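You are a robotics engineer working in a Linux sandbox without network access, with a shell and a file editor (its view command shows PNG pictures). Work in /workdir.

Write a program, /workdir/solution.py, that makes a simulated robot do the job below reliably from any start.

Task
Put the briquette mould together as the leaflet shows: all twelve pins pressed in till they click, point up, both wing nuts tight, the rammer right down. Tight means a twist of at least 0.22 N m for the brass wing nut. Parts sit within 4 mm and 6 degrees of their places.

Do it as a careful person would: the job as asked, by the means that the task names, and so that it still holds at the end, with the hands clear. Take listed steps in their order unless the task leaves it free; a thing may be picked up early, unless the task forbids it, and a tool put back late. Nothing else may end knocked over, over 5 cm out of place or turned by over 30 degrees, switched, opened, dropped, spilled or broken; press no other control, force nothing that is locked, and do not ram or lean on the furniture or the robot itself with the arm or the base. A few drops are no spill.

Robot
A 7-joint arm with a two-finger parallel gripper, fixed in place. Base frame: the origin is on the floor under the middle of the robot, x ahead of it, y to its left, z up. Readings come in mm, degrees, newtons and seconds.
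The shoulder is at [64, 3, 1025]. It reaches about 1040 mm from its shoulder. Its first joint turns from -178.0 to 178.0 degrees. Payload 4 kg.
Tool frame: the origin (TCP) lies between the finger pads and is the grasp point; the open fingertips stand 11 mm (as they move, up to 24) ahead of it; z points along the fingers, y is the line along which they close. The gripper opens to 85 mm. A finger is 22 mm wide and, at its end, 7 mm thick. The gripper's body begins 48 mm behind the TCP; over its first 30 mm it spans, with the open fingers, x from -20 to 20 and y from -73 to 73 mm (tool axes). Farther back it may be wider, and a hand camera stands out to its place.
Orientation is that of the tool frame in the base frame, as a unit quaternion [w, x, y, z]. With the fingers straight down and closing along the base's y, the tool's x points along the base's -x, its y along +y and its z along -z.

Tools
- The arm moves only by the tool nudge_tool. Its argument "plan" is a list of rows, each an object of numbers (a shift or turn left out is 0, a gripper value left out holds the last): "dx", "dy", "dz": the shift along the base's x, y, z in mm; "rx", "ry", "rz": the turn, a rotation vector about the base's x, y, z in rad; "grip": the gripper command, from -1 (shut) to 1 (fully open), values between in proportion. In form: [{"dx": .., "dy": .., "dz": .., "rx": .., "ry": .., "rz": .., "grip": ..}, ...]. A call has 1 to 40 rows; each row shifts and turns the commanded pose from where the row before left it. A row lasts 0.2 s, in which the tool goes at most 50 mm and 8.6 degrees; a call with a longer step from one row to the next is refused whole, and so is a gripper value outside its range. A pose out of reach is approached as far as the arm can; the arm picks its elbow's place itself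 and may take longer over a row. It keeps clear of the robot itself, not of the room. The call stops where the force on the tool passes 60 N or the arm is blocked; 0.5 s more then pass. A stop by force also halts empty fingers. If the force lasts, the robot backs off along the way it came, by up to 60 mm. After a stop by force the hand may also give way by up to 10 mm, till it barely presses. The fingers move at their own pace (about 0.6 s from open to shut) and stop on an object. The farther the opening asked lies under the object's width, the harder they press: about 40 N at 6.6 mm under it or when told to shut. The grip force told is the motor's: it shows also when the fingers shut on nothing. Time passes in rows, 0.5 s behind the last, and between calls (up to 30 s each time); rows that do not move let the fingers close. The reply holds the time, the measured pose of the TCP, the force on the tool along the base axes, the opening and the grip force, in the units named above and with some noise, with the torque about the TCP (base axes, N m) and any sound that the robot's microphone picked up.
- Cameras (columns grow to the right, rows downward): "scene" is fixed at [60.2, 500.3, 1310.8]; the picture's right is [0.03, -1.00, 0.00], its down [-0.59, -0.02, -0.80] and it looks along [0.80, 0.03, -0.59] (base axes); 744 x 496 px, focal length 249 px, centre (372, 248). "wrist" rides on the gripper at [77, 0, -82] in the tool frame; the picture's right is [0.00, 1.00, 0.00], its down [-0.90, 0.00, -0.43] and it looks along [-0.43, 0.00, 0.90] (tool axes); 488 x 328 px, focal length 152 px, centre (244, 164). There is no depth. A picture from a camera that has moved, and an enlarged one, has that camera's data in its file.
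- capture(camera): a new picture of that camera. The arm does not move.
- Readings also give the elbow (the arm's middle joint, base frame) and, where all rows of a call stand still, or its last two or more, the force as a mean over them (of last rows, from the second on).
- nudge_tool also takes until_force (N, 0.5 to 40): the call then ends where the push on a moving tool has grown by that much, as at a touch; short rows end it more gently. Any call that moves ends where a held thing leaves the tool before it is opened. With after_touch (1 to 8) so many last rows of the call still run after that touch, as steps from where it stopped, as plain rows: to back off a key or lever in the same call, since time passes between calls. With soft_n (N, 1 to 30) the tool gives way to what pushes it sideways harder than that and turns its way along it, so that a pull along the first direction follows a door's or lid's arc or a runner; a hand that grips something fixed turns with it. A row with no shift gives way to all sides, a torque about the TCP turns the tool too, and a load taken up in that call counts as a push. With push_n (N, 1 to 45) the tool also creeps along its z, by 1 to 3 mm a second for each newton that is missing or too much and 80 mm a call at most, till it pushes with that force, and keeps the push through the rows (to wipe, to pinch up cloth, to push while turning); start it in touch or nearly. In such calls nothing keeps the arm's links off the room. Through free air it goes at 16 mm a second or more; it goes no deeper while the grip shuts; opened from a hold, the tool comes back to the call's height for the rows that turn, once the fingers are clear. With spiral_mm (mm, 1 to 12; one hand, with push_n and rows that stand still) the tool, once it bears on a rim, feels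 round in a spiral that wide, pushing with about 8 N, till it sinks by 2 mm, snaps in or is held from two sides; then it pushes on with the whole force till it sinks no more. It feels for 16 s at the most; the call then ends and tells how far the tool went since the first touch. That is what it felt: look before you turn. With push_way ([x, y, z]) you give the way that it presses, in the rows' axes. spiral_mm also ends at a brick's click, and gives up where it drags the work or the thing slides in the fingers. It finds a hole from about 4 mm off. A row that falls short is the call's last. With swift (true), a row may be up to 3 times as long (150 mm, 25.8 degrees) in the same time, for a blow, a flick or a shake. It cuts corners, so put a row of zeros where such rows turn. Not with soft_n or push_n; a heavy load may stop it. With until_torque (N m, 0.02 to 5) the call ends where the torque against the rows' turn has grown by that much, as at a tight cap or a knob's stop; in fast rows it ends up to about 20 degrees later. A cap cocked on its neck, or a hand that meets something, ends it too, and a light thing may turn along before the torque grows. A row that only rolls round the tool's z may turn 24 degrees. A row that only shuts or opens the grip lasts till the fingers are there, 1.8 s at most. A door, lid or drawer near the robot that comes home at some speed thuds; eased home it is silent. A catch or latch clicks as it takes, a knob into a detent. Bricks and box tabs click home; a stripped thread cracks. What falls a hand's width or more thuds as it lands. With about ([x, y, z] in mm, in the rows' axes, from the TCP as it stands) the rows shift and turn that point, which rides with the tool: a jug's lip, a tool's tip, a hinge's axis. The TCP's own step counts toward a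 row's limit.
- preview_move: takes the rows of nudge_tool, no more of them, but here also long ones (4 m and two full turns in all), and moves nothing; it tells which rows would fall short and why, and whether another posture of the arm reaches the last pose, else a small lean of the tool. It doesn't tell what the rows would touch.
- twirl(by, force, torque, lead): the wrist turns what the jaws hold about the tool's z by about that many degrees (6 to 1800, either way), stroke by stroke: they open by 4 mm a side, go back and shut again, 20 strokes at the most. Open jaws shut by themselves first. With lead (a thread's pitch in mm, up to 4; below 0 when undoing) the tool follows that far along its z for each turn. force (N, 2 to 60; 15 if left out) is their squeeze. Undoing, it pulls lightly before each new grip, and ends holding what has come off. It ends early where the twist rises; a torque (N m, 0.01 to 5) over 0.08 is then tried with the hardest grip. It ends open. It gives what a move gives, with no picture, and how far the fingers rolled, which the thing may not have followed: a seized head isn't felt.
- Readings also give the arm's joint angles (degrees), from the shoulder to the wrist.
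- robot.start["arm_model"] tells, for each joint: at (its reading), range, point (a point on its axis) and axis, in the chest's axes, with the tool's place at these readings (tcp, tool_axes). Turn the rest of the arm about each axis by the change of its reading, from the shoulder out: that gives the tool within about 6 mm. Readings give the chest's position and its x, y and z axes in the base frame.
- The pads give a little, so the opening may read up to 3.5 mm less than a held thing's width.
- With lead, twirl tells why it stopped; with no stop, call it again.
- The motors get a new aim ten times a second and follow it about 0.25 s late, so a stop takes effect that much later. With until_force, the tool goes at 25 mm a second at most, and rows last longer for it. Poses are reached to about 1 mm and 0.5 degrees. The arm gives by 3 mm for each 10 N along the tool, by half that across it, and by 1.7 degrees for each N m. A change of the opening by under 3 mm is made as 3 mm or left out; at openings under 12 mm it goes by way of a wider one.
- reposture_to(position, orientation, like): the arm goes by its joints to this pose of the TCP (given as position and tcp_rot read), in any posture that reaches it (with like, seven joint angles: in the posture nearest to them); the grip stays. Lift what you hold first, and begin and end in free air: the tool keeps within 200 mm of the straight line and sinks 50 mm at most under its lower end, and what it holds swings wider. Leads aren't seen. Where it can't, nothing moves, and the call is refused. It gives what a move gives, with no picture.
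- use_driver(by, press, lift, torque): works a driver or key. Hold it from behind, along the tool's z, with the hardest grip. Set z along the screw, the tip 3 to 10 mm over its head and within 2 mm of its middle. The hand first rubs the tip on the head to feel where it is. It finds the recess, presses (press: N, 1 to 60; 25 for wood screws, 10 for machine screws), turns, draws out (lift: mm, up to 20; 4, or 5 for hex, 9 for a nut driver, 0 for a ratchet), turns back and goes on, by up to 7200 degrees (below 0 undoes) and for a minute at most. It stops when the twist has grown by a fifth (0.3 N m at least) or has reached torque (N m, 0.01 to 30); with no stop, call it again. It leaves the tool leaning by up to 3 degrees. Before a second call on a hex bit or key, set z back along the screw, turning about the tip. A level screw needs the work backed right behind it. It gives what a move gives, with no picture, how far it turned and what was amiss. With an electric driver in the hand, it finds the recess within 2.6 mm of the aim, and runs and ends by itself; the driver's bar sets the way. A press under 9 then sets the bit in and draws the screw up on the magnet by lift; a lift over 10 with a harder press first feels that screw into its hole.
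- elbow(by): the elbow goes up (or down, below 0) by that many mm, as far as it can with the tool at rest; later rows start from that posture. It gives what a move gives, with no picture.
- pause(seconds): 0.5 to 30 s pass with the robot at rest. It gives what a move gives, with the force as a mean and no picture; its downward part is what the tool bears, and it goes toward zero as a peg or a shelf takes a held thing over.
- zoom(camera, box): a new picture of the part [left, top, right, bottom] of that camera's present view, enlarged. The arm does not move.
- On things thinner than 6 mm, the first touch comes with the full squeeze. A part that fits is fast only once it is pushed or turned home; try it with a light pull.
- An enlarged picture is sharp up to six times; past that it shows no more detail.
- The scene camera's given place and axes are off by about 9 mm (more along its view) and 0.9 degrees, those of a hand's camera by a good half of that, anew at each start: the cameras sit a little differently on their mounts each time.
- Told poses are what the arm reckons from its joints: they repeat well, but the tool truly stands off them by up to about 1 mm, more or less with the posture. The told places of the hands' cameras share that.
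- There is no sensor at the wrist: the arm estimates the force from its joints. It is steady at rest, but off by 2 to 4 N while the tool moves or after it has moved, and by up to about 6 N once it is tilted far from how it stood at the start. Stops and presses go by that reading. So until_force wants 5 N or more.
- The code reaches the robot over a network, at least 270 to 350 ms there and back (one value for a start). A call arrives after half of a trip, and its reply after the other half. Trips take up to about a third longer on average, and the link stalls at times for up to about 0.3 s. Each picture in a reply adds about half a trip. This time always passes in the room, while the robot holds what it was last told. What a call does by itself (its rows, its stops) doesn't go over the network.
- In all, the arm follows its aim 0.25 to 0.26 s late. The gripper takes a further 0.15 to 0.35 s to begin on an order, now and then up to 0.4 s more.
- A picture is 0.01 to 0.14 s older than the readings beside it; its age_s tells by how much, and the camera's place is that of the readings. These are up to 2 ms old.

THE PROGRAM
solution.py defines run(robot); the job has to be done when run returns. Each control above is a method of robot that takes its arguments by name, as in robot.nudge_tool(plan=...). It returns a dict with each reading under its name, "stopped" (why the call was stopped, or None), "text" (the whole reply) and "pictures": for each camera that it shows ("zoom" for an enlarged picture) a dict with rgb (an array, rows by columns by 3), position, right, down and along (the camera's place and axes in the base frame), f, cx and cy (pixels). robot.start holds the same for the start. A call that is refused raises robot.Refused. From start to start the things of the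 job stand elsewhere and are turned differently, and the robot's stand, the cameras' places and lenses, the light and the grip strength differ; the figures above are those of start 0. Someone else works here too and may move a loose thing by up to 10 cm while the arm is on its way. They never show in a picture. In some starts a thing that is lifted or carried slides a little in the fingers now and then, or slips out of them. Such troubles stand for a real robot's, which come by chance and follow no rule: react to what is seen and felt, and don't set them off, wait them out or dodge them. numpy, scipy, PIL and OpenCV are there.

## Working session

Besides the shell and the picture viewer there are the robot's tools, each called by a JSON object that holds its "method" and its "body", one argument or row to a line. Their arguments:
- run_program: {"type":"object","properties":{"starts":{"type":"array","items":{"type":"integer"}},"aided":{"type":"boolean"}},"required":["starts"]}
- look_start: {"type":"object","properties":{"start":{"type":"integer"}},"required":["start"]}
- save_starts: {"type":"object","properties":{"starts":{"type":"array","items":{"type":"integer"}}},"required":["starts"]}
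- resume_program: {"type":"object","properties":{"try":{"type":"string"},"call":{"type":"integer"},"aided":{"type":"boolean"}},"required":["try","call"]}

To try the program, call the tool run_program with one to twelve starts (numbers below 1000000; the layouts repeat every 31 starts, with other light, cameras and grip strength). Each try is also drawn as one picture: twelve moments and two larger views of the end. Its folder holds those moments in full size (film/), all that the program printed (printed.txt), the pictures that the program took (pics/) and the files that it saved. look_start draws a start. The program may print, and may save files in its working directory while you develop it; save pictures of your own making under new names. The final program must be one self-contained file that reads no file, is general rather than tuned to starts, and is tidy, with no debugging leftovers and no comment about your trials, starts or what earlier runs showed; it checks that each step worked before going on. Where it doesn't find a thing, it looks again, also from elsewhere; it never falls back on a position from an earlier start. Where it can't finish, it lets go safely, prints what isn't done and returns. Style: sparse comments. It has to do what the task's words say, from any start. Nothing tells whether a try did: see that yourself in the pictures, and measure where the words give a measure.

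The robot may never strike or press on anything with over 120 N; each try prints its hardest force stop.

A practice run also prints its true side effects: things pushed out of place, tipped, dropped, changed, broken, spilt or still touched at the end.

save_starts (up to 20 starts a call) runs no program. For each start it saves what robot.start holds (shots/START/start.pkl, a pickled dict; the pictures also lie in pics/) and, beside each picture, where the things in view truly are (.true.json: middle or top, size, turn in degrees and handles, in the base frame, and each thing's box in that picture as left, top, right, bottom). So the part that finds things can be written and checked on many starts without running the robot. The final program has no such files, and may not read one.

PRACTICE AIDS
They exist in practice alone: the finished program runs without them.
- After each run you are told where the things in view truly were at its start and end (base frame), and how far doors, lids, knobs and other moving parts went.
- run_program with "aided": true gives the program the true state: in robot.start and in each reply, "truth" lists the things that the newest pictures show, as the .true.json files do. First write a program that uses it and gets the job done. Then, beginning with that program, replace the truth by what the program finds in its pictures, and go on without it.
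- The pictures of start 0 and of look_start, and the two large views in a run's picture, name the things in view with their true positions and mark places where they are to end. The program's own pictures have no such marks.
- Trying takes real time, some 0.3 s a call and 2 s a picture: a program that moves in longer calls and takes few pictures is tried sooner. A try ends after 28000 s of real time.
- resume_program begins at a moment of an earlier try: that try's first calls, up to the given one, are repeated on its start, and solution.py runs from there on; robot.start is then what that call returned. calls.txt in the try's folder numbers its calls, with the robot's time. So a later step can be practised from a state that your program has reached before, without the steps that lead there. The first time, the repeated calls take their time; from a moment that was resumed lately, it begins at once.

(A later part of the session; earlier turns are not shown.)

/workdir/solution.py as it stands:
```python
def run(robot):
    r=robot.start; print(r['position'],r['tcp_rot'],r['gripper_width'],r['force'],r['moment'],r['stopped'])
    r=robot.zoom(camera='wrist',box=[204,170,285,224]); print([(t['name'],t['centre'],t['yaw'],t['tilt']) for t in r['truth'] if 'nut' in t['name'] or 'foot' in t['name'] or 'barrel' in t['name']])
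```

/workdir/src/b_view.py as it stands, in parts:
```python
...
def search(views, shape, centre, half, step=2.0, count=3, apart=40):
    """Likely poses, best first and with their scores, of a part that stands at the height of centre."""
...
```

```bash
cd /workdir; python - <<'EOF'
import numpy as np,re,glob
np.set_printoptions(precision=1,suppress=True,linewidth=200)
for d in sorted(glob.glob('runs/03[2378]_start*')):
    L=open(d+'/notes.txt').read().split('\n'); out=[]; cp=None
    for k,l in enumerate(L):
        m=re.search(r'checkpoint (\d+)',l)
        if m: cp=int(m[1])
        if '] stud' in l and '] base' in L[k-1]:
            u=np.array(re.search(r'base \[(.*?)\]',L[k-1])[1].split(),float); n=0
            while 'False' in L[k+n]: n+=1
            nxt=next((x for x in L[k:] if '] base' in x),None)
            w=np.array(re.search(r'base \[(.*?)\]',nxt)[1].split(),float) if nxt else np.zeros(3)
            f=lambda u:'%5.1f %5.1f'%((u[0]-u[1])*.707,(u[0]+u[1])*.707)
            out.append('nut%d upd %s fails %d next %s'%(cp==9,f(u),n,f(w)))
    if out: print(d[5:].ljust(12),' | '.join(out))
EOF
```

```text
032_start31  nut0 upd  -0.2   0.1 fails 0 next   1.1   0.1 | nut1 upd   1.1   0.1 fails 2 next  -0.5   0.1
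032_start33  nut0 upd  -0.3   0.4 fails 0 next   1.4  -0.3 | nut1 upd   1.4  -0.3 fails 0 next  -0.6  -0.1
032_start35  nut0 upd  -0.1  -0.6 fails 0 next   0.7  -0.6 | nut1 upd   0.7  -0.6 fails 0 next  -0.1   0.1
032_start39  nut0 upd   0.4   0.6 fails 0 next   1.3   0.6 | nut1 upd   1.3   0.6 fails 0 next  -0.5  -0.2
032_start43  nut0 upd   0.2   0.2 fails 0 next   1.3   0.4 | nut1 upd   1.3   0.4 fails 0 next  -1.0  -0.4
032_start45  nut0 upd  -0.3  -0.1 fails 0 next   1.1  -0.1 | nut1 upd   1.1  -0.1 fails 0 next  -0.1  -0.3
032_start47  nut0 upd   0.1  -0.3 fails 0 next   1.2   0.1 | nut1 upd   1.2   0.1 fails 0 next  -0.4  -0.5
032_start49  nut0 upd   0.0  -0.0 fails 0 next   1.0   0.4 | nut1 upd   1.0   0.4 fails 0 next  -0.3  -0.1
033_start32  nut0 upd  -0.1   0.2 fails 0 next   1.4   0.0 | nut1 upd   1.4   0.0 fails 2 next  -0.9  -0.4
033_start34  nut0 upd   0.0   0.1 fails 0 next   1.1   0.0 | nut1 upd   1.1   0.0 fails 0 next  -0.9  -0.1
033_start36  nut0 upd   0.0   0.1 fails 0 next   0.7   0.0 | nut1 upd   0.7   0.0 fails 0 next  -0.4  -0.1
033_start37  nut0 upd   0.1   0.4 fails 0 next   1.2  -0.5 | nut1 upd   1.2  -0.5 fails 0 next  -0.8  -0.1
033_start38  nut0 upd  -0.4   0.5 fails 0 next   1.1   0.1 | nut1 upd   1.1   0.1 fails 0 next  -0.6   0.2
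033_start40  nut0 upd  -0.7   0.8 fails 0 next   1.0  -0.4 | nut1 upd   1.0  -0.4 fails 0 next  -0.4   0.2
033_start41  nut0 upd   0.1   0.2 fails 0 next   1.1   0.0 | nut1 upd   1.1   0.0 fails 4 next  -0.5  -0.1
033_start42  nut0 upd   0.2   0.1 fails 0 next   1.1   0.1 | nut1 upd   1.1   0.1 fails 0 next  -0.3   0.1
033_start44  nut0 upd  -0.1   0.0 fails 0 next   1.1   0.1 | nut1 upd   1.1   0.1 fails 2 next  -0.3  -0.1
033_start46  nut0 upd   0.1   0.3 fails 0 next   1.1   0.2 | nut1 upd   1.1   0.2 fails 3 next  -0.4   0.0
037_start63  nut0 upd  -0.1   0.0 fails 0 next   1.2   0.2 | nut1 upd   1.2   0.2 fails 0 next   0.0   0.0
037_start65  nut0 upd  -0.4  -0.1 fails 0 next   1.1   0.4 | nut1 upd   1.1   0.4 fails 0 next   0.0   0.0
037_start67  nut0 upd  -0.1   0.6 fails 0 next   0.9   0.1 | nut1 upd   0.9   0.1 fails 2 next   0.0   0.0
037_start69  nut0 upd  -0.3   0.3 fails 0 next   0.8  -0.3 | nut1 upd   0.8  -0.3 fails 0 next   0.0   0.0
037_start71  nut0 upd  -0.5   0.4 fails 0 next   1.1  -0.1 | nut1 upd   1.1  -0.1 fails 0 next   0.0   0.0
037_start73  nut0 upd   0.0  -0.1 fails 0 next   1.8  -0.1 | nut1 upd   1.8  -0.1 fails 2 next   0.0   0.0
038_start50  nut0 upd  -0.1   0.1 fails 0 next   1.3  -0.3 | nut1 upd   1.3  -0.3 fails 2 next  -0.8  -0.2
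038_start75  nut0 upd  -0.1  -0.1 fails 0 next   1.2  -0.1 | nut1 upd   1.2  -0.1 fails 0 next  -0.4   0.0
```

```bash
cd /workdir && ls && cat dev/build.sh dev/full.sh dev/skip.sh && wc -l src/*.py && cat src/g_job.py
```

```text
__pycache__
dev
first.py
pics
runs
shots
solution.py
src
start0
# build.sh [dev script]: sources + dev wrapper + script -> solution.py ; no argument: the final program
cd /workdir
if [ -z "$1" ]; then cat src/[a-z]_*.py | grep -v '# dev$' > solution.py; else cat src/[a-y]_*.py dev/wrap.py $1 > solution.py; fi
python -m py_compile solution.py && wc -l solution.py
# full.sh [extra dev file]: the whole job under the spy
cd /workdir
( [ -n "$1" ] && cat $1; sed 's/^def run(/def body(/' src/z_run.py; echo 'def run(robot): guarded(body,robot)' ) > /tmp/full.py
[ -n "$1" ] && sed -i 's/^    job = Job(robot)/    job = Job(robot); extra(job)/' /tmp/full.py
sh dev/build.sh /tmp/full.py
# skip.sh extra "k,k,..": the job under the spy without those steps
cd /workdir; sh dev/full.sh $1
sed -i "s/^    for k, (what, step) in enumerate(steps):/&\n        if k in ($2,): continue/" solution.py; python -m py_compile solution.py
   111 src/a_geom.py
   372 src/b_view.py
    97 src/c_parts.py
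   137 src/c_pin.py
    64 src/d_nut.py
   134 src/d_room.py
    97 src/d_tumble.py
   174 src/e_arm.py
   376 src/f_bench.py
   796 src/g_job.py
    34 src/z_run.py
  2392 total


ASIDE = polar(np.repeat([0.0, 2.0, 0.0, 4.0], [1, 6, 1, 6]), np.arange(0, 840, 60))


class Job(Bench):
    """The steps of the leaflet."""
    SHAPES = {"lifter": lifter_shape(), "barrel": barrel_shape(), "rammer": rammer_shape()}

    # ---- finding the parts

    def survey(self):
        """Finds the board, and roughly what stands on it."""
        places = [self.on_base(x, 70, -BASE_THICK) for x in (-260, 20, 300)]
        guess = self.base @ shift(0, 60, -BASE_THICK)
        for side, enough in ((0, 0.5), (35, 0.45), (-35, 0.35)):
            views = [self.view(p, 900, side, -12, 190, 0) for p in places]
            T, share = fit(views, board_shape(), guess, (30, 30, 0.05, 0.02, 0.02, 30), (20, 10, 5, 3, 2))
            note('board', pp(inv(self.base) @ T), share)  # dev
            if share > enough:
                break
        else:
            raise Trouble("the board under the parts was not found")
        self.things["board"] = stand(T[:3, 3], yaw_of(T))
        found = [(name, *f) for name in self.SHAPES for v, p in zip(views, places) for f in self.guesses(name, v, p, 260)]
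        for name, T, _ in sorted(found, key=lambda f: -f[2]):
            if name not in self.things and not self.taken(name, T):
                self.things[name] = T
                note('survey', name, pp(T), _, truth(name))  # dev
        return True

    def taken(self, name, T):
        others = set(self.SHAPES) & set(self.things) - self.fitted - {name}
        return any(gap(T[:3, 3], self.things[other][:3, 3]) < 40 for other in others)

    def guesses(self, name, view, place, half, heights=(-BASE_THICK,)):
        """Likely poses of the part about that place and their scores, best first."""
        found = [f for z in heights for f in search([view], self.SHAPES[name], np.r_[place[:2], self.level(z)], half)]
        return sorted(((T, score - 0.15 * self.taken(name, T)) for T, score in found if score > 0.25), key=lambda f: -f[1])

    def places(self, name, likely):
        """Where to look for a part: where it was lost or is likely to be, then all over the board."""
        first = ([self.lost_at.pop(name)] if name in self.lost_at else []) + [likely]
        spots = [self.on_base(x, y) for y in (40, 190, -80) for x in (-380, -190, 0, 190, 380)]
        return [np.r_[p[:2], self.level(-BASE_THICK)] for p in first + sorted(spots, key=lambda p: gap(p, first[0]))]

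    def measure(self, name, guess):
        """The part's pose from two close views, and the share of its edges that match.

        Only the inner holes tell the rammer from itself turned by 45 degrees."""
        shape, middle = self.SHAPES[name], apply(guess, [0, 0, 0.6 * self.SHAPES[name].level + 15 * (name == "rammer")])
        views = [self.view(middle, 108, side, 16, guess[2, 3] - self.level() + 145, 0) for side in (-50, 50)]
        level = fit(views, shape, stand(guess[:3, 3], yaw_of(guess)), LEVEL, (8, 5, 3, 1.5, 1))
        best = fit(views, shape, guess, FREE, (8, 5, 3, 1.5, 1))
        for lean in polar(9.0, np.arange(0, 360, 60)) if max(best[1], level[1]) < 0.65 else ():
            best = max(best, fit(views, shape, moved(guess, np.r_[0, 0, 0, lean]), FREE, (10, 6, 4, 3, 1.5, 1)), key=lambda f: f[1])
        T = level[0] if level[1] > best[1] - 0.06 else best[0]
        return best_of((P, np.mean([fit([v], shape, P, (3, 3, 3, 1, 1, 2), (2.5, 1.5, 1))[1] for v in views]))
                       for P in [T, T @ turn(z=45)][:1 + (name == "rammer")])

    def measure_tumbled(self, name, place):
        """The pose of the part if it lies about there other than upright."""
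        (solid, find), found = TUMBLED[name][:2], []
        for enough in (0.65, 0.55):
            views = [self.view(place, 165, side, lean, 150, 0) for side, lean in ((0, -10), (-70, 22), (0, 28), (70, 22))]
            found.append(find(views, place))
            T, share = best_of(found)
            note('tumbled', name, share, T is not None and pp(T), truth(name))  # dev
            if share < 0.4 or lean_of(T) < 25:
                return None
            if share > enough:
                return T
            place = apply(T, solid.middle)

    def locate(self, name):
        """Finds the part on the board or, where it may have fallen there, on the base."""
        for place in self.places(name, self.things.get(name, self.base)[:3, 3]):
            if name in self.fallen and (T := self.measure_tumbled(name, place + 50 * UP)) is not None:
                self.things[name] = T
                return T
            on_base = int(gap(place, self.base[:3, 3]) < 130)
            view = self.view(place, 190, 0, -5, 150, 0)
            guesses = self.guesses(name, view, place, 190, (-BASE_THICK, 0, 22, 45, 69)[:1 + 4 * on_base])
            for guess in [self.base @ SEATS[name]] * on_base + [T for T, _ in guesses[:2 + 2 * on_base]]:
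                T, share = self.measure(name, guess)
                note('locate', name, pp(guess), pp(T), share, truth(name))  # dev
                sunk = gap(T[:3, 3], self.base[:3, 3]) < 60 and T[2, 3] < self.level(SEATS[name][2, 3] - 4)
                if share > 0.51 + 0.08 * self.taken(name, T) and not sunk:
                    self.things[name] = T
                    return T
        trouble = Trouble if name in self.fallen else Snag
        self.fallen.add(name)
        raise trouble(f"the {name} was not found")

    def upend(self, name):
        """Stands up a part that has tumbled or is hemmed in, or else lays it so that this can be done next."""
        solid, _, holds, leans = TUMBLED[name]
        grasps = [Grasp(g.tool @ turn(z=a), g.width, g.opening, g.cost, g.run_in) for g in holds() for a in (0, 180)]
        T, spot, relief = self.things[name], self.free_spot(name, 75, self.on_base(200, -40)), self.relief(name)

        def laid(*poses):
            poses = [turn(z=a) @ P for P in poses for a in range(0, 360, 24)]
            poses = [shift(*spot - foot_of(np.concatenate(self.bulk(name, P)))) @ P for P in poses]
            return [P for P in poses if relief.above(np.concatenate(self.bulk(name, P))) > -1]

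        def option(start, goals, costs=None):
            self.things[name] = start
            return self.choose(name, [g.at(start) for g in grasps], goals, costs=costs)
        upright = laid(*(turn(y=lean) for lean in leans))
        grasp, goal, _ = option(T, upright)
        if grasp is None:
            lying = laid(T, turn(x=90), turn(x=-90))
            grasp, goal, _ = option(T, lying, [min(option(P, upright[::2])[2], 20) for P in lying])
        note('upend', name, grasp and (apply(inv(T), grasp.tool[:3, 3]), tilt_of(grasp.tool), 'to', pp(inv(self.base) @ goal), tilt_of(goal @ inv(T) @ grasp.tool)))  # dev
        if grasp is None:
            raise Trouble(f"the {name} cannot be reached")
        self.fallen.add(name)
        if self.take(name, grasp, solid):
            self.see_held(solid)
            self.set_down(goal, grasp.run_in)
        return False

    def keep_base(self):
        """With a part in the hand, makes sure of where the base is."""
        arm, (name, held) = self.arm, self.held
        view = arm.look(self.on_base(0, 0), 140)
        for P in self.bulk(name, arm.pose @ held):
            view.hide(P)
        if not self.see_base(view):
            self.let_go()
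            self.follow_base()
            raise Snag("the base was not seen in its place")

    def follow_base(self):
        for side in (0, 40, -40):
            if self.see_base(self.view(self.on_base(0, 0), 115, side, 0, 135, 0)):
                return
            for T in self.base_in(self.arm.look(), self.on_base(0, 0), 200, 2.5, (0,))[:1]:
                self.things["base"] = T @ turn(z=180 * (abs(wrap(yaw_of(T) - yaw_of(self.base))) > 90))
        raise Trouble("the base was lost from sight")

    def hover(self, shape, goal):
        """Carries the part there, and looks how it sits in the fingers and where the base is."""
        self.see_held(shape)
        self.carry(goal)
        self.see_held(shape)
        self.keep_base()

    def see_held(self, shape):
        """Measures how the part sits in the fingers, in which it may have slid or turned."""
        arm, (name, held) = self.arm, self.held
        T, share = fit_held(self.look_at(name, arm.pose @ held), shape, arm.pose, held)
        note('held', name, between(arm.pose @ held, T), share, pp(T), truth(name, T[:3, 3], 70))  # dev
        if share > 0.5:
            self.held = name, inv(arm.pose) @ T

    def slip_on(self, shape, seat, clear, stops):
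        """Lowers the held part over the pins to its seat on the base, looking again at each height in stops."""
        for aside in ((0, 0), (1.5, 0), (-1.5, 0), (0, 1.5), (0, -1.5)):
            self.hover(shape, self.base @ shift(z=clear) @ seat)
            for height in stops:
                left = self.lower(self.base @ shift(*aside, height) @ seat, 10, 0 if height else 10)
                note('slip on', self.held[0], height, left, self.arm.reply['force'], truth(self.held[0]))  # dev
                if left > 8:
                    self.doubted = set(self.seated)
                    break
                if height == stops[-1]:
                    return
                self.see_held(shape)
        raise Snag(f"the {self.held[0]} does not go down")

    def check_seat(self, name, presses):
        """True if the part is seen on its seat, or else felt there when it is pressed down at those points of it."""
        seat, middle = SEATS[name] @ turn(z=180 * (self.things[name][:3, 0] @ self.base[:3, 0] < 0)), shift(z=self.SHAPES[name].level)
        T, share = self.measure(name, self.base @ seat)
        off = between(self.base @ seat @ middle, T @ middle)
        note('seat', name, off, share, truth(name))  # dev
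        seated = share > 0.5 and norm(off[:3]) < 3.5 and norm(off[3:]) < 4
        for _ in range(2):
            if not seated:
                self.follow_base()
                high = [self.press_on(p + 60 * UP) - p[2] for p in apply(self.base @ seat, presses)]
                note('felt', np.array(high))  # dev
                seated = np.abs(high).max() < 2.5
        if seated:
            self.things[name] = self.base @ seat
            self.fitted.add(name)
        return seated

    def over_seat(self, T):
        """True if a part with that pose lies in line with its seat, however high."""
        return gap(T[:3, 3], self.base[:3, 3]) < 7 and abs(wrap(yaw_of(T) - yaw_of(self.base), 180)) < 6 and lean_of(T) < 15

    def attempt(self, step, tries=18):
        """Repeats a step till it says that it has worked."""
        for _ in range(tries):
            why = "it did not work in several tries"
            try:
                if step():
                    self.tried = []
                    return
            except (Snag, ValueError, cv2.error) as snag:
                why = str(snag)
                isinstance(snag, Snag) or note(traceback.format_exc())  # dev
                note('SNAG', why)  # dev
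                print(f"Trying again: {why}.")
                self.let_go()
        raise Trouble(why)

    # ---- the pins

    def pin_views(self, place):
        return [self.view(place, 135, side, lean, STUD_TOP + 55, 0) for side, lean in ((0, -12), (-45, 8), (45, 8))]

    def find_pins(self):
        for x, y in ((-230, 0), (230, 0), (-200, 130), (200, 130), (0, 160)):
            place = self.on_base(x, y, PIN_LENGTH - BASE_THICK)
            rack, score = find_rack(self.pin_views(place), place, 170)
            note('rack', pp(inv(self.base) @ rack), score)  # dev
            if score > 0.33:
                self.things["rack"] = rack
                for tip in apply(rack, RACK):
                    self.add_pin(stand(tip - PIN_LENGTH * UP))
                return True
        raise Trouble("the pins were not found")

    def follow_rack(self):
        """True if the rack, which is loose, is seen elsewhere with the pins that are left in it."""
        rack = known = self.things["rack"]
        names = list(filter(self.in_rack, self.loose_pins()))
        if len(names) < 3:
            return False
        tips = apply(inv(known), [self.things[name][:3, 3] for name in names])
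        for enough in (0.15, 0.33):
            rack, score = find_rack(self.pin_views(rack[:3, 3]), rack[:3, 3], 190, tips, yaw_of(known) + np.arange(-45, 46))
            note('follow rack', len(names), between(known, rack), score)  # dev
            if score < enough or gap(apply(rack, tips), apply(known, tips)).max() < 6:
                return False
        for name in names + ["rack"]:
            self.things[name] = rack @ inv(known) @ self.things[name]
        return True

    def in_rack(self, name):
        T = self.things[name]
        return lean_of(T) < 30 and min(gap(apply(self.things["rack"], RACK), T[:3, 3])) < 4

    def loose_pins(self):
        return [name for name in self.things if name.startswith("pin")]

    def add_pin(self, T):
        self.things[next(f"pin {k}" for k in range(99) if f"pin {k}" not in self.things)] = T

    def off_known_pins(self, *places):
        """True if none of the places lies in a pin or stud that is already known."""
        known = [self.things[name] for name in self.loose_pins()]
        known += [self.base @ shift(*HOLES[k] - PIN_DEPTH * UP) for k in self.seated]
        known += [self.base @ shift(x, 0, STUD_TOP - PIN_LENGTH) for x in (-STUD_AT, STUD_AT)]
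        return all(off_pin(K, p) > 8 for K in known for p in places)

    def measure_pin(self, rough):
        """The pose of a pin not yet known that stands or lies about there, or None."""
        tip, middle = apply(rough, np.outer((PIN_LENGTH, 50), UP))
        views = [self.view(middle, 58, side, lean, 115, 0) for side, lean in ((-60, 22), (0, -8), (60, 22))]
< truncated lines 299-547 >
...return self.check_seat("lifter", posts)

    # ---- the barrel

    def fit_barrel(self):
        shape = self.SHAPES["barrel"]
        self.follow_base()
        T, rim = self.locate("barrel"), [(0, y, BARREL_HIGH) for y in (-BARREL_WALL, BARREL_WALL)]
        if self.over_seat(T):
            if self.check_seat("barrel", rim):
                return True
            T = self.locate("barrel")
        seats = [self.base @ SEATS["barrel"] @ turn(z=a) for a in (0, 180)]
        grasp, goal, _ = self.choose("barrel", [g.at(T) for g in wall_grasps((-90, 90), (0, 8, 16), (17, 14))],
                                     [shift(z=8) @ S for S in seats], (40, 80))
        if lean_of(T) > 35:
            return self.upend("barrel")
        if grasp is None:
            return self.fetch_barrel(T)
        seat = inv(self.base) @ shift(z=-8) @ goal
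        note('grasp', apply(inv(T), grasp.tool[:3, 3]), yaw_of(inv(T) @ grasp.tool), tilt_of(grasp.tool))  # dev
        if not self.take("barrel", grasp, shape):
            return False
        self.slip_on(shape, seat, PIN_LENGTH, (30, 0))
        self.release(7, 45)
        return self.check_seat("barrel", rim)

    def fetch_barrel(self, T):
        """Stands the barrel nearer, where the hand can take it from straight above."""
        spot = self.free_spot("barrel", 62, self.on_base(200, -40))
        goals = [stand(spot, yaw_of(self.base) + a) for a in (0, 180, 30, 210, -30, 150)]
        goals = [G for G in goals if self.relief("barrel").above(np.concatenate(self.bulk("barrel", shift(z=1) @ G))) > 0]
        off_ears = [a for a in range(0, 360, 10) if 25 < a % 180 < 155]
        grasps = [g.at(T) for g in wall_grasps(off_ears, range(0, 66, 5), (20, 16, 12, 9, 6))]
        grasp, goal, _ = self.choose("barrel", grasps, goals, (40, 30), self.bulk("barrel")[1:])
        if grasp is None:
            return self.upend("barrel")
        note('grasp', apply(inv(T), grasp.tool[:3, 3]), yaw_of(inv(T) @ grasp.tool), tilt_of(grasp.tool), 'to', pp(inv(self.base) @ goal))  # dev
        if self.take("barrel", grasp, self.SHAPES["barrel"]):
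            self.see_held(self.SHAPES["barrel"])
            self.set_down(goal)
        return False

    # ---- the wing nuts

    def measure_nut(self, name, near):
        """True if a nut other than the one already known lies there."""
        above = max(105, near[2] - self.level() + 45)
        for ways in (((-60, 25), (0, -8), (60, 25)), ((-90, 12), (-20, 20), (35, 10))):
            T, share = NUT_PATCH.find([self.view(near, 36, side, lean, above, 0) for side, lean in ways], near)
            note('nut', name, near, share, T is not None and (pp(inv(self.base) @ T), T[2, :3].round(2)), truth('nut', near))  # dev
            if not 0.25 < share < 0.65:
                break
            near = np.r_[apply(T, NUT_MIDDLE)[:2], near[2]]
        if share > 0.6 and all(norm(apply(T, NUT_MIDDLE) - p) > 9 for p in self.nuts()):
            self.things[name] = T
        return name in self.things

    def nuts(self):
        return [apply(T, NUT_MIDDLE) for name, T in self.things.items() if name.startswith("nut")]

    def locate_nut(self, name):
        near = self.on_base(370, -50)
        if name in self.things:
            near = apply(self.things.pop(name), NUT_MIDDLE)
            if self.measure_nut(name, near):
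                return True
        tried = []
        for place in self.places("nut", near):
            view, relief = self.view(place, 150, 0, -5, 150, 0), self.relief()
            for p in sorted((relief.hit(view.eye, p, 8) for p in spot_nuts(view, place[2] + 6)), key=lambda p: gap(p, place)):
                fresh = all(gap(p, q) > 18 for q in tried + self.nuts())
                if fresh and abs(apply(inv(self.things["board"]), p)[1]) < 270 and gap(p, self.arm.shoulder) < 980:
                    tried.append(p)
                    if self.measure_nut(name, p):
                        return True
        return False

    def nut_grasps(self, name, most_askew):
        T, relief, points, grasps = self.things[name], self.relief(name), skin(NUT_PIECES), []
        for met, axis, askew in nut_holds(points):
            side = met @ axis
            middle = met.mean(0) + ((side.min() + side.max()) / 2 - side.mean()) * axis
            if askew <= most_askew and abs(T[2, :3] @ axis) < 0.75:
                grasps += pinches(apply(T, points), apply(T, middle), T[:3, :3] @ axis, np.ptp(side), relief, 0.08 * askew)
        return grasps

    def lying_goals(self, name, spot, upright):
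        """Ways to lay the nut at the spot with the same side up, and what it would cost to stand it up from each."""
        T = self.things[name]
        roll = 180 - np.copysign(90 - np.copysign(17, T[2, 0]), T[2, 1])
        goals = [stand(spot + HUB_RADIUS * UP, a) @ turn(y=90) @ turn(z=roll) @ shift(*-NUT_MIDDLE) for a in range(0, 360, 15)]
        self.things[name], costs = goals[0], []
        grasps = self.nut_grasps(name, 0)
        for G in goals:
            self.things[name] = G
            turned = [g.at(G @ inv(goals[0])) for g in grasps]
            costs.append(min(self.choose(name, turned, upright[::2])[2], 6))
        self.things[name] = T
        return goals, list(ndimage.uniform_filter1d(np.array(costs, float) - min(costs), 3, mode="wrap"))

    def right_nut(self, name):
        """Stands the nut on its hub near the robot, or else lays it there so that this can be done next."""
        T = self.things[name]  # dev
        spot = self.free_spot(name, 50, self.on_base(175, -50))
        upright = [stand(spot, a) for a in range(0, 360, 15)]
        grasp, goal, cost = self.choose(name, self.nut_grasps(name, 20), upright)
        note('upright', grasp and (round(grasp.width), round(grasp.cost, 1), round(tilt_of(grasp.tool)), round(tilt_of(goal @ inv(T) @ grasp.tool))), cost)  # dev
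        if cost > -1.5:
            goals, costs = self.lying_goals(name, spot, upright)
            other = self.choose(name, self.nut_grasps(name, 50), goals, costs=costs)
            grasp, goal, cost = other if other[2] < cost - 2 else (grasp, goal, cost)
            note('flat', grasp and (round(grasp.width), round(grasp.cost, 1), round(tilt_of(grasp.tool)), round(tilt_of(goal @ inv(T) @ grasp.tool))), cost)  # dev
        if grasp is None:
            if not self.shove(name, NUT_SPINE):
                raise Trouble("a wing nut cannot be reached")
        elif self.take(name, grasp, NUT):
            self.see_held(NUT)
            self.set_down(goal)

    def find_nuts(self):
        for name in ("nut 0", "nut 1"):
            if name not in self.things:
                self.locate_nut(name)
        return True

    def fit_nut(self, name, x):
        """Takes an upright nut by its hub and runs it down the stud at x."""
        if not self.locate_nut(name):
            raise Trouble("a wing nut was not found")
        T = self.things[name]
        if gap(T[:3, 3], self.on_base(x, 0)) < 5 and NUT_SEAT - 3 < T[2, 3] - self.level() < STUD_TOP - 2:
            return self.go_to_nut(name, x) and self.run_down(name, x)
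        grasps = [Grasp(stand(T[:3, 3], yaw_of(T)) @ down([0, 0, 3], a) @ shift(z=-tip_ahead(16.6)), 16.6, 30) for a in (0, 180)]
        stud = self.on_base(x, 0, STUD_TOP + 5)
        grasp = self.choose(name, grasps, [stand(stud, a) for a in range(0, 360, 60)])[0] if lean_of(T) < 8 else None
        if grasp is None:
            self.right_nut(name)
            return False
        self.things[name] = stand(T[:3, 3], yaw_of(T))
        if not self.take(name, grasp, NUT):
            return False
        self.start_nut(x)
        return self.run_down(name, x)

    def twist(self, axis, by, step, still=2, **stops):
        """Turns the hand about the stud, following its thread. True if it was stopped."""
        arm, angles = self.arm, np.linspace(0, by, int(abs(by) / step) + 2)[1:]
        poses = [stand(axis + PITCH * a / 360 * UP, a) @ shift(*-axis) @ arm.aim for a in angles]
        return arm.run(poses + poses[-1:] * still, **stops)

    def start_nut(self, x):
        """Sets the held nut on the stud and turns it till a light pull shows that the thread has it."""
        arm = self.arm
        yaw = arm.azimuth(self.on_base(x, 0)) + 90 + yaw_of(arm.pose @ self.held[1]) - arm.roll_of(arm.pose)
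        across = apply(inv(self.base), arm.aim[:3, 3])[0] * x < 0
        behind_barrel = [self.on_base(s * 0.8 * x, 88) for s in (-1, 1)]
        self.carry(stand(self.on_base(x, 0, STUD_TOP + 12), yaw), [behind_barrel if across else ()])
        self.keep_base()
        for aside in ASIDE:
            goal = stand(self.on_base(x, 0, STUD_TOP) + aside, yaw)
            self.lower(goal, 6, 14)
            self.twist(self.on_base(x, 0), -179, 12, until_torque=0.6)
            low = arm.aim
            caught = arm.move(shift(z=12) @ low, step=1.5, until_force=7)
            note('stud', 0, caught, arm.reply['force'], arm.width)  # dev
            self.check_hold()
            if caught:
                arm.move(low, still=1)
                name, held = self.held
                self.things[name], self.held = arm.pose @ held, None
                return
            arm.move(shift(z=10) @ goal @ inv(self.held[1]), still=1)
        raise Snag("a wing nut does not take the thread")

    def see_nut(self, name, axis):
        """Measures the height and turn of the nut on its stud. False if it is not there."""
        known = stand(np.r_[axis[:2], self.things[name][2, 3]], yaw_of(self.things[name]))
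        view, best = self.arm.look(known[:3, 3] + NUT_MIDDLE, 30), (known, 0.0)
        for a in (0, 30, -30, 60, -60, 90):
            if best[1] < 0.75:
                best = max(best, fit([view], NUT, known @ turn(z=a), (0.5, 0.5, 5, 0.5, 0.5, 10), (3, 2, 1, 1)), key=lambda f: f[1])
        self.things[name] = stand(np.r_[axis[:2], best[0][2, 3]], yaw_of(best[0]))
        note('on stud', best[0][2, 3] - self.level(), best[1], between(known, best[0])[[0, 1, 5]], self.arm.reply['moment'][2])  # dev
        return best[1] > 0.45

    def go_to_nut(self, name, x):
        self.follow_base()
        axis, T = self.on_base(x, 0), self.things[name]
        az = self.arm.azimuth(axis)
        self.travel(down(np.r_[axis[:2], T[2, 3] + 35], az + wrap(yaw_of(T) - az, 180)), 50)
        return True

    def stroke(self, name, axis, most, step):
        """Takes the hub of the nut on its stud and turns it down by that much at most. Returns the turn, and if it was stopped."""
        arm, T, az = self.arm, self.things[name], self.arm.azimuth(axis)
        roll = 70 + wrap(yaw_of(T) - az - 70, 180)
        back, goal = arm.roll_of(arm.aim) - az - roll, down(T[:3, 3] + (3 + tip_ahead(16.6)) * UP, az + roll)
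        rolls = [arm.aim @ turn(z=a) for a in np.linspace(0, back, int(abs(back) / 23) + 2)[1:]]
        arm.run(rolls + arm.path(rolls[-1], goal, 15, 5) + [goal])
        arm.settle()
        arm.run([goal] * 2)
        arm.grip(0)
        stopped = self.twist(axis, -min(most, 100 + roll), step, until_torque=0.55)
        by = az + roll - arm.roll_of(arm.pose)
        self.things[name] = T @ stand(-PITCH * by / 360 * UP, -by)
        return by, stopped

    def open_on_nut(self, name, axis):
        self.arm.grip(50)
        if not self.see_nut(name, axis):
            raise Snag("a wing nut was not seen on its stud")
        return self.things[name][2, 3] - self.level(NUT_SEAT)

    def run_down(self, name, x):
        """Turns the nut till it is just over the barrel's ear. Tightened by itself, it would cock the barrel."""
        axis, heights = self.on_base(x, 0), np.zeros(0)
        for _ in range(30):
            heights = np.r_[heights[-6:], self.open_on_nut(name, axis)]
            left = (np.median(heights) - 0.3) / PITCH * 360
            by, stopped = self.stroke(name, axis, min(left, 179), 12) if left > 25 else (0, True)
            heights -= PITCH * by / 360
            if stopped:
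                self.arm.grip(50)
                self.arm.rise(45)
                return True
        raise Trouble("a wing nut does not run down its stud")

    def tighten(self, name, x):
        self.go_to_nut(name, x)
        arm, axis, idle = self.arm, self.on_base(x, 0), [self.arm.reply["moment"][2]]
        for _ in range(12):
            self.open_on_nut(name, axis)
            idle.append(arm.reply["moment"][2])
            stopped = self.stroke(name, axis, 179, 8)[1]
            held = inv(arm.pose) @ self.things[name]
            tight = (stopped or arm.reply["moment"][2] - np.mean(idle) > 0.4) and self.ease_home(axis, np.mean(idle))
            self.things[name] = arm.pose @ held
            if tight:
                self.twist(axis, 3, 3)
                if self.open_on_nut(name, axis) < 1.8:
                    arm.rise(45)
                    return True
        raise Trouble("a wing nut does not get tight on the barrel's ear")

    def ease_home(self, axis, idle):
        """Turns on in small steps. True once the twist is well above what is asked, False if it stays slack."""
        twists, tight = [], False
        while len(twists) < 15:
            self.twist(axis, -4, 5, 4)
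            twists.append(self.arm.reply["moment"][2] - idle)
            tight = twists[-1] > 0.9 or np.sum(twists[-2:]) > 2 * 0.62
            if tight or len(twists) > 2 and np.mean(twists[-3:]) < 0.25:
                break
        note('tighten', np.array(twists) * 10, self.arm.width, self.arm.heard, truth('nut', axis), truth('barrel'))  # dev
        return tight

    # ---- the rammer

    def fit_rammer(self):
        shape = self.SHAPES["rammer"]
        self.follow_base()
        if "rammer" in self.things and gap(self.things["rammer"][:3, 3], self.base[:3, 3]) < 20 and self.press_rammer(20):
            return True
        T = self.locate("rammer")
        grasps = [Grasp(T @ down([0, 0, KNOB_AT], yaw, tilt) @ shift(z=10 - tip_ahead(34)), 34, 56)
                  for yaw in range(0, 360, 10) for tilt in range(0, 66, 5)]
        seats = [self.base @ SEATS["rammer"] @ turn(z=a) for a in range(0, 360, 90)]
        grasp, goal, _ = self.choose("rammer", grasps, seats, (60, 110))
        if grasp is None or lean_of(T) > 35:
            return self.upend("rammer")
        seat = inv(self.base) @ goal
        note('grasp', apply(inv(T), grasp.tool[:3, 3]), yaw_of(inv(T) @ grasp.tool), tilt_of(grasp.tool))  # dev
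        if not self.take("rammer", grasp, shape):
            return False
        self.slip_on(shape, seat, STUD_TOP + 22, (0,))
        self.release(16, 45)
        return self.press_rammer(12)

    def press_rammer(self, force):
        """Presses on the knob. True if the rammer is right down."""
        knob = np.r_[self.base[:2, 3], self.things["rammer"][2, 3] + RAMMER_HIGH]
        top = self.press_on(knob, force) - self.level(LIFTER_THICK + RAMMER_HIGH)
        note('knob', top, truth('rammer'))  # dev
        return abs(top) < 3
```

```bash
cd /workdir && cp /tmp/final_v1.py solution.py && cp /tmp/final_v1.py dev/final_v1.py && sed -n 296,550p src/g_job.py
```

```text
        return len(self.loose_pins()) + len(self.seated) < len(HOLES)

    def pin_spots(self, name, room, reach):
        """A few level places with that much room for a pin, and their costs.

        The best are near, within reach, away from the edge and from tall things, and open toward the robot."""
        relief, board = self.relief(name), self.things["board"]
        spots = np.r_[apply(board, box(np.arange(-420, 421, 15), np.arange(-110, 120, 15), (0,))),
                      apply(self.things["rack"], box((-44, 0, 44), (-25, 25), (-70,)))]

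        def around(radius):
            return relief.height(spots[:, None] + disc(radius)) - spots[:, 2:]
        costs = (gap(spots, self.things[name][:3, 3]) / 300 + 0.03 * np.maximum(gap(spots, self.arm.shoulder) - reach, 0)
                 + 0.5 * (around(85).max(1) > 30) + 0.03 * np.maximum(-70 - apply(inv(board), spots)[:, 1], 0))
        toward = (self.arm.shoulder - spots) * [1, 1, 0] / gap(spots, self.arm.shoulder)[:, None]
        for back in (70, 110, 150):
            costs += 0.7 * (relief.height((spots + back * toward)[:, None] + disc(40)).max(1) - spots[:, 2] > back - 50)
        costs[(abs(around(room)).max(1) > 1) | (around(45).max(1) > 30)] = np.inf
        chosen = []
        while len(chosen) < 4 and costs.min() < np.inf:
            chosen.append((spots[costs.argmin()], costs.min()))
            costs[gap(spots, chosen[-1][0]) < 80] = np.inf
        return chosen

    def right_pin(self, name):
        """Stands the pin where the hand can take it from above, or else lays it down flat end away. False if it can't be gripped."""
        rough = self.things.pop(name)
        self.lost_at["pin"], T = rough[:3, 3], self.measure_pin(rough)
        if T is None:
            return True
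        relief, self.things[name], points = self.relief(), T, skin(PIN.pieces, 2.0)
        across = stand(T[:3, 3], heading(T[:, 2])) @ turn(y=lean_of(T))
        rolls = (0, -8, 8, -16, 16, -26, 26) if lean_of(T) > 60 else range(-80, 91, 20)
        grasps = [g for z in (6, 14, 28, 42, 54, 64, 72) for roll in rolls
                  for g in pinches(apply(T, points[abs(points[:, 2] - z) < 10]), apply(T, z * UP),
                                   (across @ turn(z=roll))[:3, 1], 12.0, relief, 0.03 * abs(z - 50))]
        axis = apply(T, np.outer(np.arange(0, 86, 5), UP))
        grasps = [g for g in grasps if not (abs(apply(shift(z=75) @ inv(g.tool), axis)) < (28, 40, 33)).all(1).any()]
        upright = [(stand(p, a), cost) for p, cost in self.pin_spots(name, 22, 690) for a in range(0, 360, 20)]
        centred = inv(across) @ T @ shift(z=-PIN_LENGTH / 2)
        lying = [(stand(p + 6 * UP, self.arm.azimuth(p) + 180 + a) @ turn(y=90) @ turn(z=roll) @ centred, cost + abs(a) / 30)
                 for p, cost in self.pin_spots(name, 52, 760) for a in (0, 25, -25, 50, -50, 90, -90, 180) for roll in (0, -20, 20)]
        for goals in (upright, lying):
            grasp, goal, _ = self.choose(name, grasps, [G for G, _ in goals], (15, 30), costs=[cost for _, cost in goals])
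            note('right pin', name, len(grasps), grasp and (round(tilt_of(grasp.tool)), round(grasp.cost, 1), round(lean_of(goal)), apply(inv(self.base), goal[:3, 3]).round()))  # dev
            if grasp:
                if self.take(name, grasp, PIN):
                    self.set_down(goal)
                return True
        return False

    def hole_yaw(self, k):
        """The fingers close along the ring of holes; the pin sits in them toward its middle."""
        inward = heading(self.on_base(0, 0) - apply(self.base, HOLES[k]))
        facing = abs(wrap(inward - self.arm.azimuth(self.on_base(0, 0)))) < 90
        return (inward, 4.0) if facing else (inward + 180, -4.0)

    def take_pin(self, name, k):
        """Takes a standing pin by its top, in the way that suits the hole. False if the pin is not yet in the hand."""
        arm, relief, known = self.arm, self.relief(name), self.things[name]
        top = known @ stand(PIN_LENGTH * UP, -yaw_of(known))
        yaw, offset = self.hole_yaw(k)

        def grasp(above=0.0):
            return top @ down([0, 0, above - PIN_GRIP], yaw, tilt) @ shift(-offset, 0, -tip_ahead(12))
        ways = [(0, yaw + a) for a in (0, 30, -30, 60, -60, 90, -90)] + [(t, arm.azimuth(top[:3, 3])) for t in (6, 10, 14)]
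        for tilt, yaw in ways if lean_of(known) < 30 else ():
            if self.can_reach(grasp(), 80) and relief.clearance(grasp(), 12, 26) > 0.5:
                break
        else:
            if not self.right_pin(name) and not (self.in_the_way(name) and self.shove(name, PIN_SPINE)):
                self.put_off[name] = len(self.seated)
            return False
        self.travel(grasp(PIN_GRIP + 32), 26)
        view = arm.look(apply(top, -15 * UP), 25)
        top, share = fit([view], standing_pin_shape(), top, (9, 9, 0.05, 0.5, 0.5, 0.01), (3, 2, 1, 0.7))
        note('pin', name, top[:3, 3] - apply(known, 85 * UP), lean_of(top), share, 'tilt', tilt)  # dev
        if share < 0.45 and self.in_rack(name) and self.follow_rack():
            return False
        self.lost_at["pin"] = self.things.pop(name)[:3, 3]
        if share < 0.45 or not self.off_known_pins(apply(top, -25 * UP)):
            return False
        arm.move(grasp(), step=25, still=1)
        if not 8 < arm.grip(0) < 14:
            arm.grip(26)
            arm.rise(PIN_GRIP + 30)
            return False
        H = inv(arm.pose) @ top @ shift(z=-PIN_LENGTH)
        self.held = name, shift(H[0, 3], 0, H[2, 3]) @ turn(y=heading(-H[[2, 0], 2])) @ turn(x=180)
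        self.held_width = arm.width
        arm.move(shift(*28 * top[:3, 2]) @ arm.aim, step=14)
        self.check_hold()
        return True

    def set_pin(self, k):
        """Brings the held pin in from the side, low over the base, and presses it into the hole."""
        arm, corner = self.arm, np.sign(HOLES[k])

        def over(height, aside=(0, 0)):
            return stand(apply(self.base, HOLES[k] + np.r_[aside[:2], height]), self.hole_yaw(k)[0])
        side = np.sign(apply(inv(self.base), arm.aim[:3, 3])[0])
        lane = [self.on_base(side * 125, corner[1] * 45), self.on_base(side * 60, corner[1] * 45)]
        around = [self.on_base(x * side, corner[1] * 66) for x in (30, -25)]
        beside = np.maximum(HOLES[k] + 27 * corner, (-99, -42, 0)) - HOLES[k]
        self.carry(over(26, beside), [(), lane, lane + around, lane[1:], lane[1:] + around])
        if not self.see_base():
            self.carry(over(PIN_LENGTH + 20))
            self.keep_base()
            self.carry(over(26, beside))
        rim = PIN_DEPTH
        for aside in ASIDE:
            left = self.lower(over(-PIN_DEPTH, aside), 12, 10)
            note('in', k, left, arm.heard, arm.reply['force'])  # dev
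            clicked, rim, z = arm.clicked, max(rim, left), arm.pose[2, 3]
            if clicked or left < rim - 4:
                clicked = (clicked or self.push(22, 13)) | self.push(22, 13)
                self.check_hold()
                if clicked or left + arm.pose[2, 3] - z < rim - 8:
                    break
            arm.move(shift(z=16) @ arm.aim, step=10, still=1)
        else:
            raise Snag("a pin did not find its hole")
        arm.grip(16.5)
        self.held = None
        arm.rise(PIN_GRIP + 30)
        if clicked:
            self.seated.add(k)
        return clicked or self.press_home(k)

    def press_home(self, k):
        """Presses on the point of the pin that stands in the hole."""
        arm, hole = self.arm, apply(self.base, HOLES[k])
        self.travel(down(hole + (PIN_LENGTH + 32) * UP, self.hole_yaw(k)[0]), 0)
        arm.touch(30, 6)
        clicked = arm.clicked | self.push(34, 26)
        top = arm.pose[2, 3] - tip_ahead(0) - self.level(PIN_LENGTH - PIN_DEPTH)
        arm.rise(45)
        note('home', k, clicked, top)  # dev
        if home := clicked or abs(top) < 1.5:
            self.seated.add(k)
        else:
            self.lost_at["pin"] = hole
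        return home

    def push(self, depth, force):
        """Presses straight down, making up for the way that the arm bends. True at a click."""
        arm = self.arm
        arm.move(shift(*polar(-0.11 * depth, arm.azimuth(arm.aim[:3, 3]), -depth)) @ arm.aim, step=4, until_force=force)
        note('push', arm.heard, between(arm.aim, arm.pose), apply(inv(self.base), arm.pose[:3, 3]), arm.reply['force'])  # dev
        return arm.clicked

    def fit_pin(self, k):
        self.recount_pins(everywhere=False)
        for name in self.loose_pins():
            for free in set(range(len(HOLES))) - self.seated:
                T = self.things.get(name)
                if T is not None and lean_of(T) < 8 and gap(T[:3, 3], apply(self.base, HOLES[free])) < 4 and T[2, 3] < self.level(-3):
                    del self.things[name]
                    self.press_home(free)
        if k in self.seated:
            return True
        if not self.next_pin():
            self.recount_pins(everywhere=True)
        if not self.next_pin():
            if not any(self.shove(name, PIN_SPINE) for name in self.loose_pins()):
                raise Trouble("a pin is missing or out of the fingers' reach")
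            self.put_off = {}
        return self.take_pin(self.next_pin(), k) and self.set_pin(k)

    def in_the_way(self, name):
        return (abs(apply(inv(self.base) @ self.things[name], PIN_LENGTH / 2 * UP)[:2]) < (110, 75)).all()

    def next_pin(self):
        """Pins that are in the way on the base come first, then those that stand, then those that lie."""
        def rank(name):
            T = self.things[name]
            group = 0 if self.in_the_way(name) else 3 if lean_of(T) > 30 else 2 if self.in_rack(name) else 1
            return group, gap(T[:3, 3], self.arm.shoulder) + gap(T[:3, 3], self.base[:3, 3])
        return min((name for name in self.loose_pins() if self.put_off.get(name) != len(self.seated)), key=rank, default=None)

    def press_pins(self):
        rack = apply(inv(self.base), self.things["rack"][:3, 3])
        for k in [0, 1, 2, 3] + sorted(range(4, 12), key=lambda k: (-round(HOLES[k, 1]), -gap(HOLES[k], rack))):
            self.attempt(lambda: self.fit_pin(k))
        return True

    def check_pins(self):
        """A lifter that was raised again on the pins may have drawn some out."""
        self.doubted = {k for k in self.doubted if not self.press_home(k)}
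        return not self.doubted

    # ---- the lifter

    def fit_lifter(self):
        shape = self.SHAPES["lifter"]
        self.follow_base()
        T, posts = self.locate("lifter"), [(0, y, POST_TOP) for y in (-POST_AT, POST_AT)]
        if self.over_seat(T):
            if self.check_seat("lifter", posts):
                return True
            T = self.locate("lifter")
        grasps = [Grasp(T @ down([0, y, POST_TOP - depth], yaw, tilt) @ shift(z=-tip_ahead(15)), 15, 30,
                        2 * abs(np.sin(np.radians(yaw))) - 0.1 * depth)
                  for y in (-POST_AT, POST_AT) for yaw in range(0, 360, 15) for tilt in range(0, 50, 8) for depth in (26, 22, 18)]
        seats = [self.base @ turn(z=a) for a in (0, 180)]
        grasp, goal, _ = self.choose("lifter", grasps, [shift(z=10) @ S for S in seats], (40, 85), self.bulk("lifter")[:2])
        if gap(T[:3, 3], self.base[:3, 3]) < 50:
            self.doubted = set(self.seated)
        if grasp is None or lean_of(T) > 35:
            return self.upend("lifter")
        seat = inv(self.base) @ shift(z=-10) @ goal
        note('grasp', apply(inv(T), grasp.tool[:3, 3]), yaw_of(inv(T) @ grasp.tool), tilt_of(grasp.tool))  # dev
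        if not self.take("lifter", grasp, shape):
            return False
        self.slip_on(shape, seat, PIN_LENGTH + 5, (10,))
        self.release(8, 75)
        return self.check_seat("lifter", posts)

    # ---- the barrel

    def fit_barrel(self):
        shape = self.SHAPES["barrel"]
        self.follow_base()
        T, rim = self.locate("barrel"), [(0, y, BARREL_HIGH) for y in (-BARREL_WALL, BARREL_WALL)]
        if self.over_seat(T):
            if self.check_seat("barrel", rim):
                return True
            T = self.locate("barrel")
        seats = [self.base @ SEATS["barrel"] @ turn(z=a) for a in (0, 180)]
        grasp, goal, _ = self.choose("barrel", [g.at(T) for g in wall_grasps((-90, 90), (0, 8, 16), (17, 14))],
                                     [shift(z=8) @ S for S in seats], (40, 80))
        if lean_of(T) > 35:
            return self.upend("barrel")
        if grasp is None:
            return self.fetch_barrel(T)
        seat = inv(self.base) @ shift(z=-8) @ goal
        note('grasp', apply(inv(T), grasp.tool[:3, 3]), yaw_of(inv(T) @ grasp.tool), tilt_of(grasp.tool))  # dev
        if not self.take("barrel", grasp, shape):
            return False
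        self.slip_on(shape, seat, PIN_LENGTH, (30, 0))
        self.release(7, 45)
        return self.check_seat("barrel", rim)

    def fetch_barrel(self, T):
        """Stands the barrel nearer, where the hand can take it from straight above."""
        spot = self.free_spot("barrel", 62, self.on_base(200, -40))
        goals = [stand(spot, yaw_of(self.base) + a) for a in (0, 180, 30, 210, -30, 150)]
        goals = [G for G in goals if self.relief("barrel").above(np.concatenate(self.bulk("barrel", shift(z=1) @ G))) > 0]
        off_ears = [a for a in range(0, 360, 10) if 25 < a % 180 < 155]
        grasps = [g.at(T) for g in wall_grasps(off_ears, range(0, 66, 5), (20, 16, 12, 9, 6))]
        grasp, goal, _ = self.choose("barrel", grasps, goals, (40, 30), self.bulk("barrel")[1:])
        if grasp is None:
            return self.upend("barrel")
        note('grasp', apply(inv(T), grasp.tool[:3, 3]), yaw_of(inv(T) @ grasp.tool), tilt_of(grasp.tool), 'to', pp(inv(self.base) @ goal))  # dev
        if self.take("barrel", grasp, self.SHAPES["barrel"]):
```

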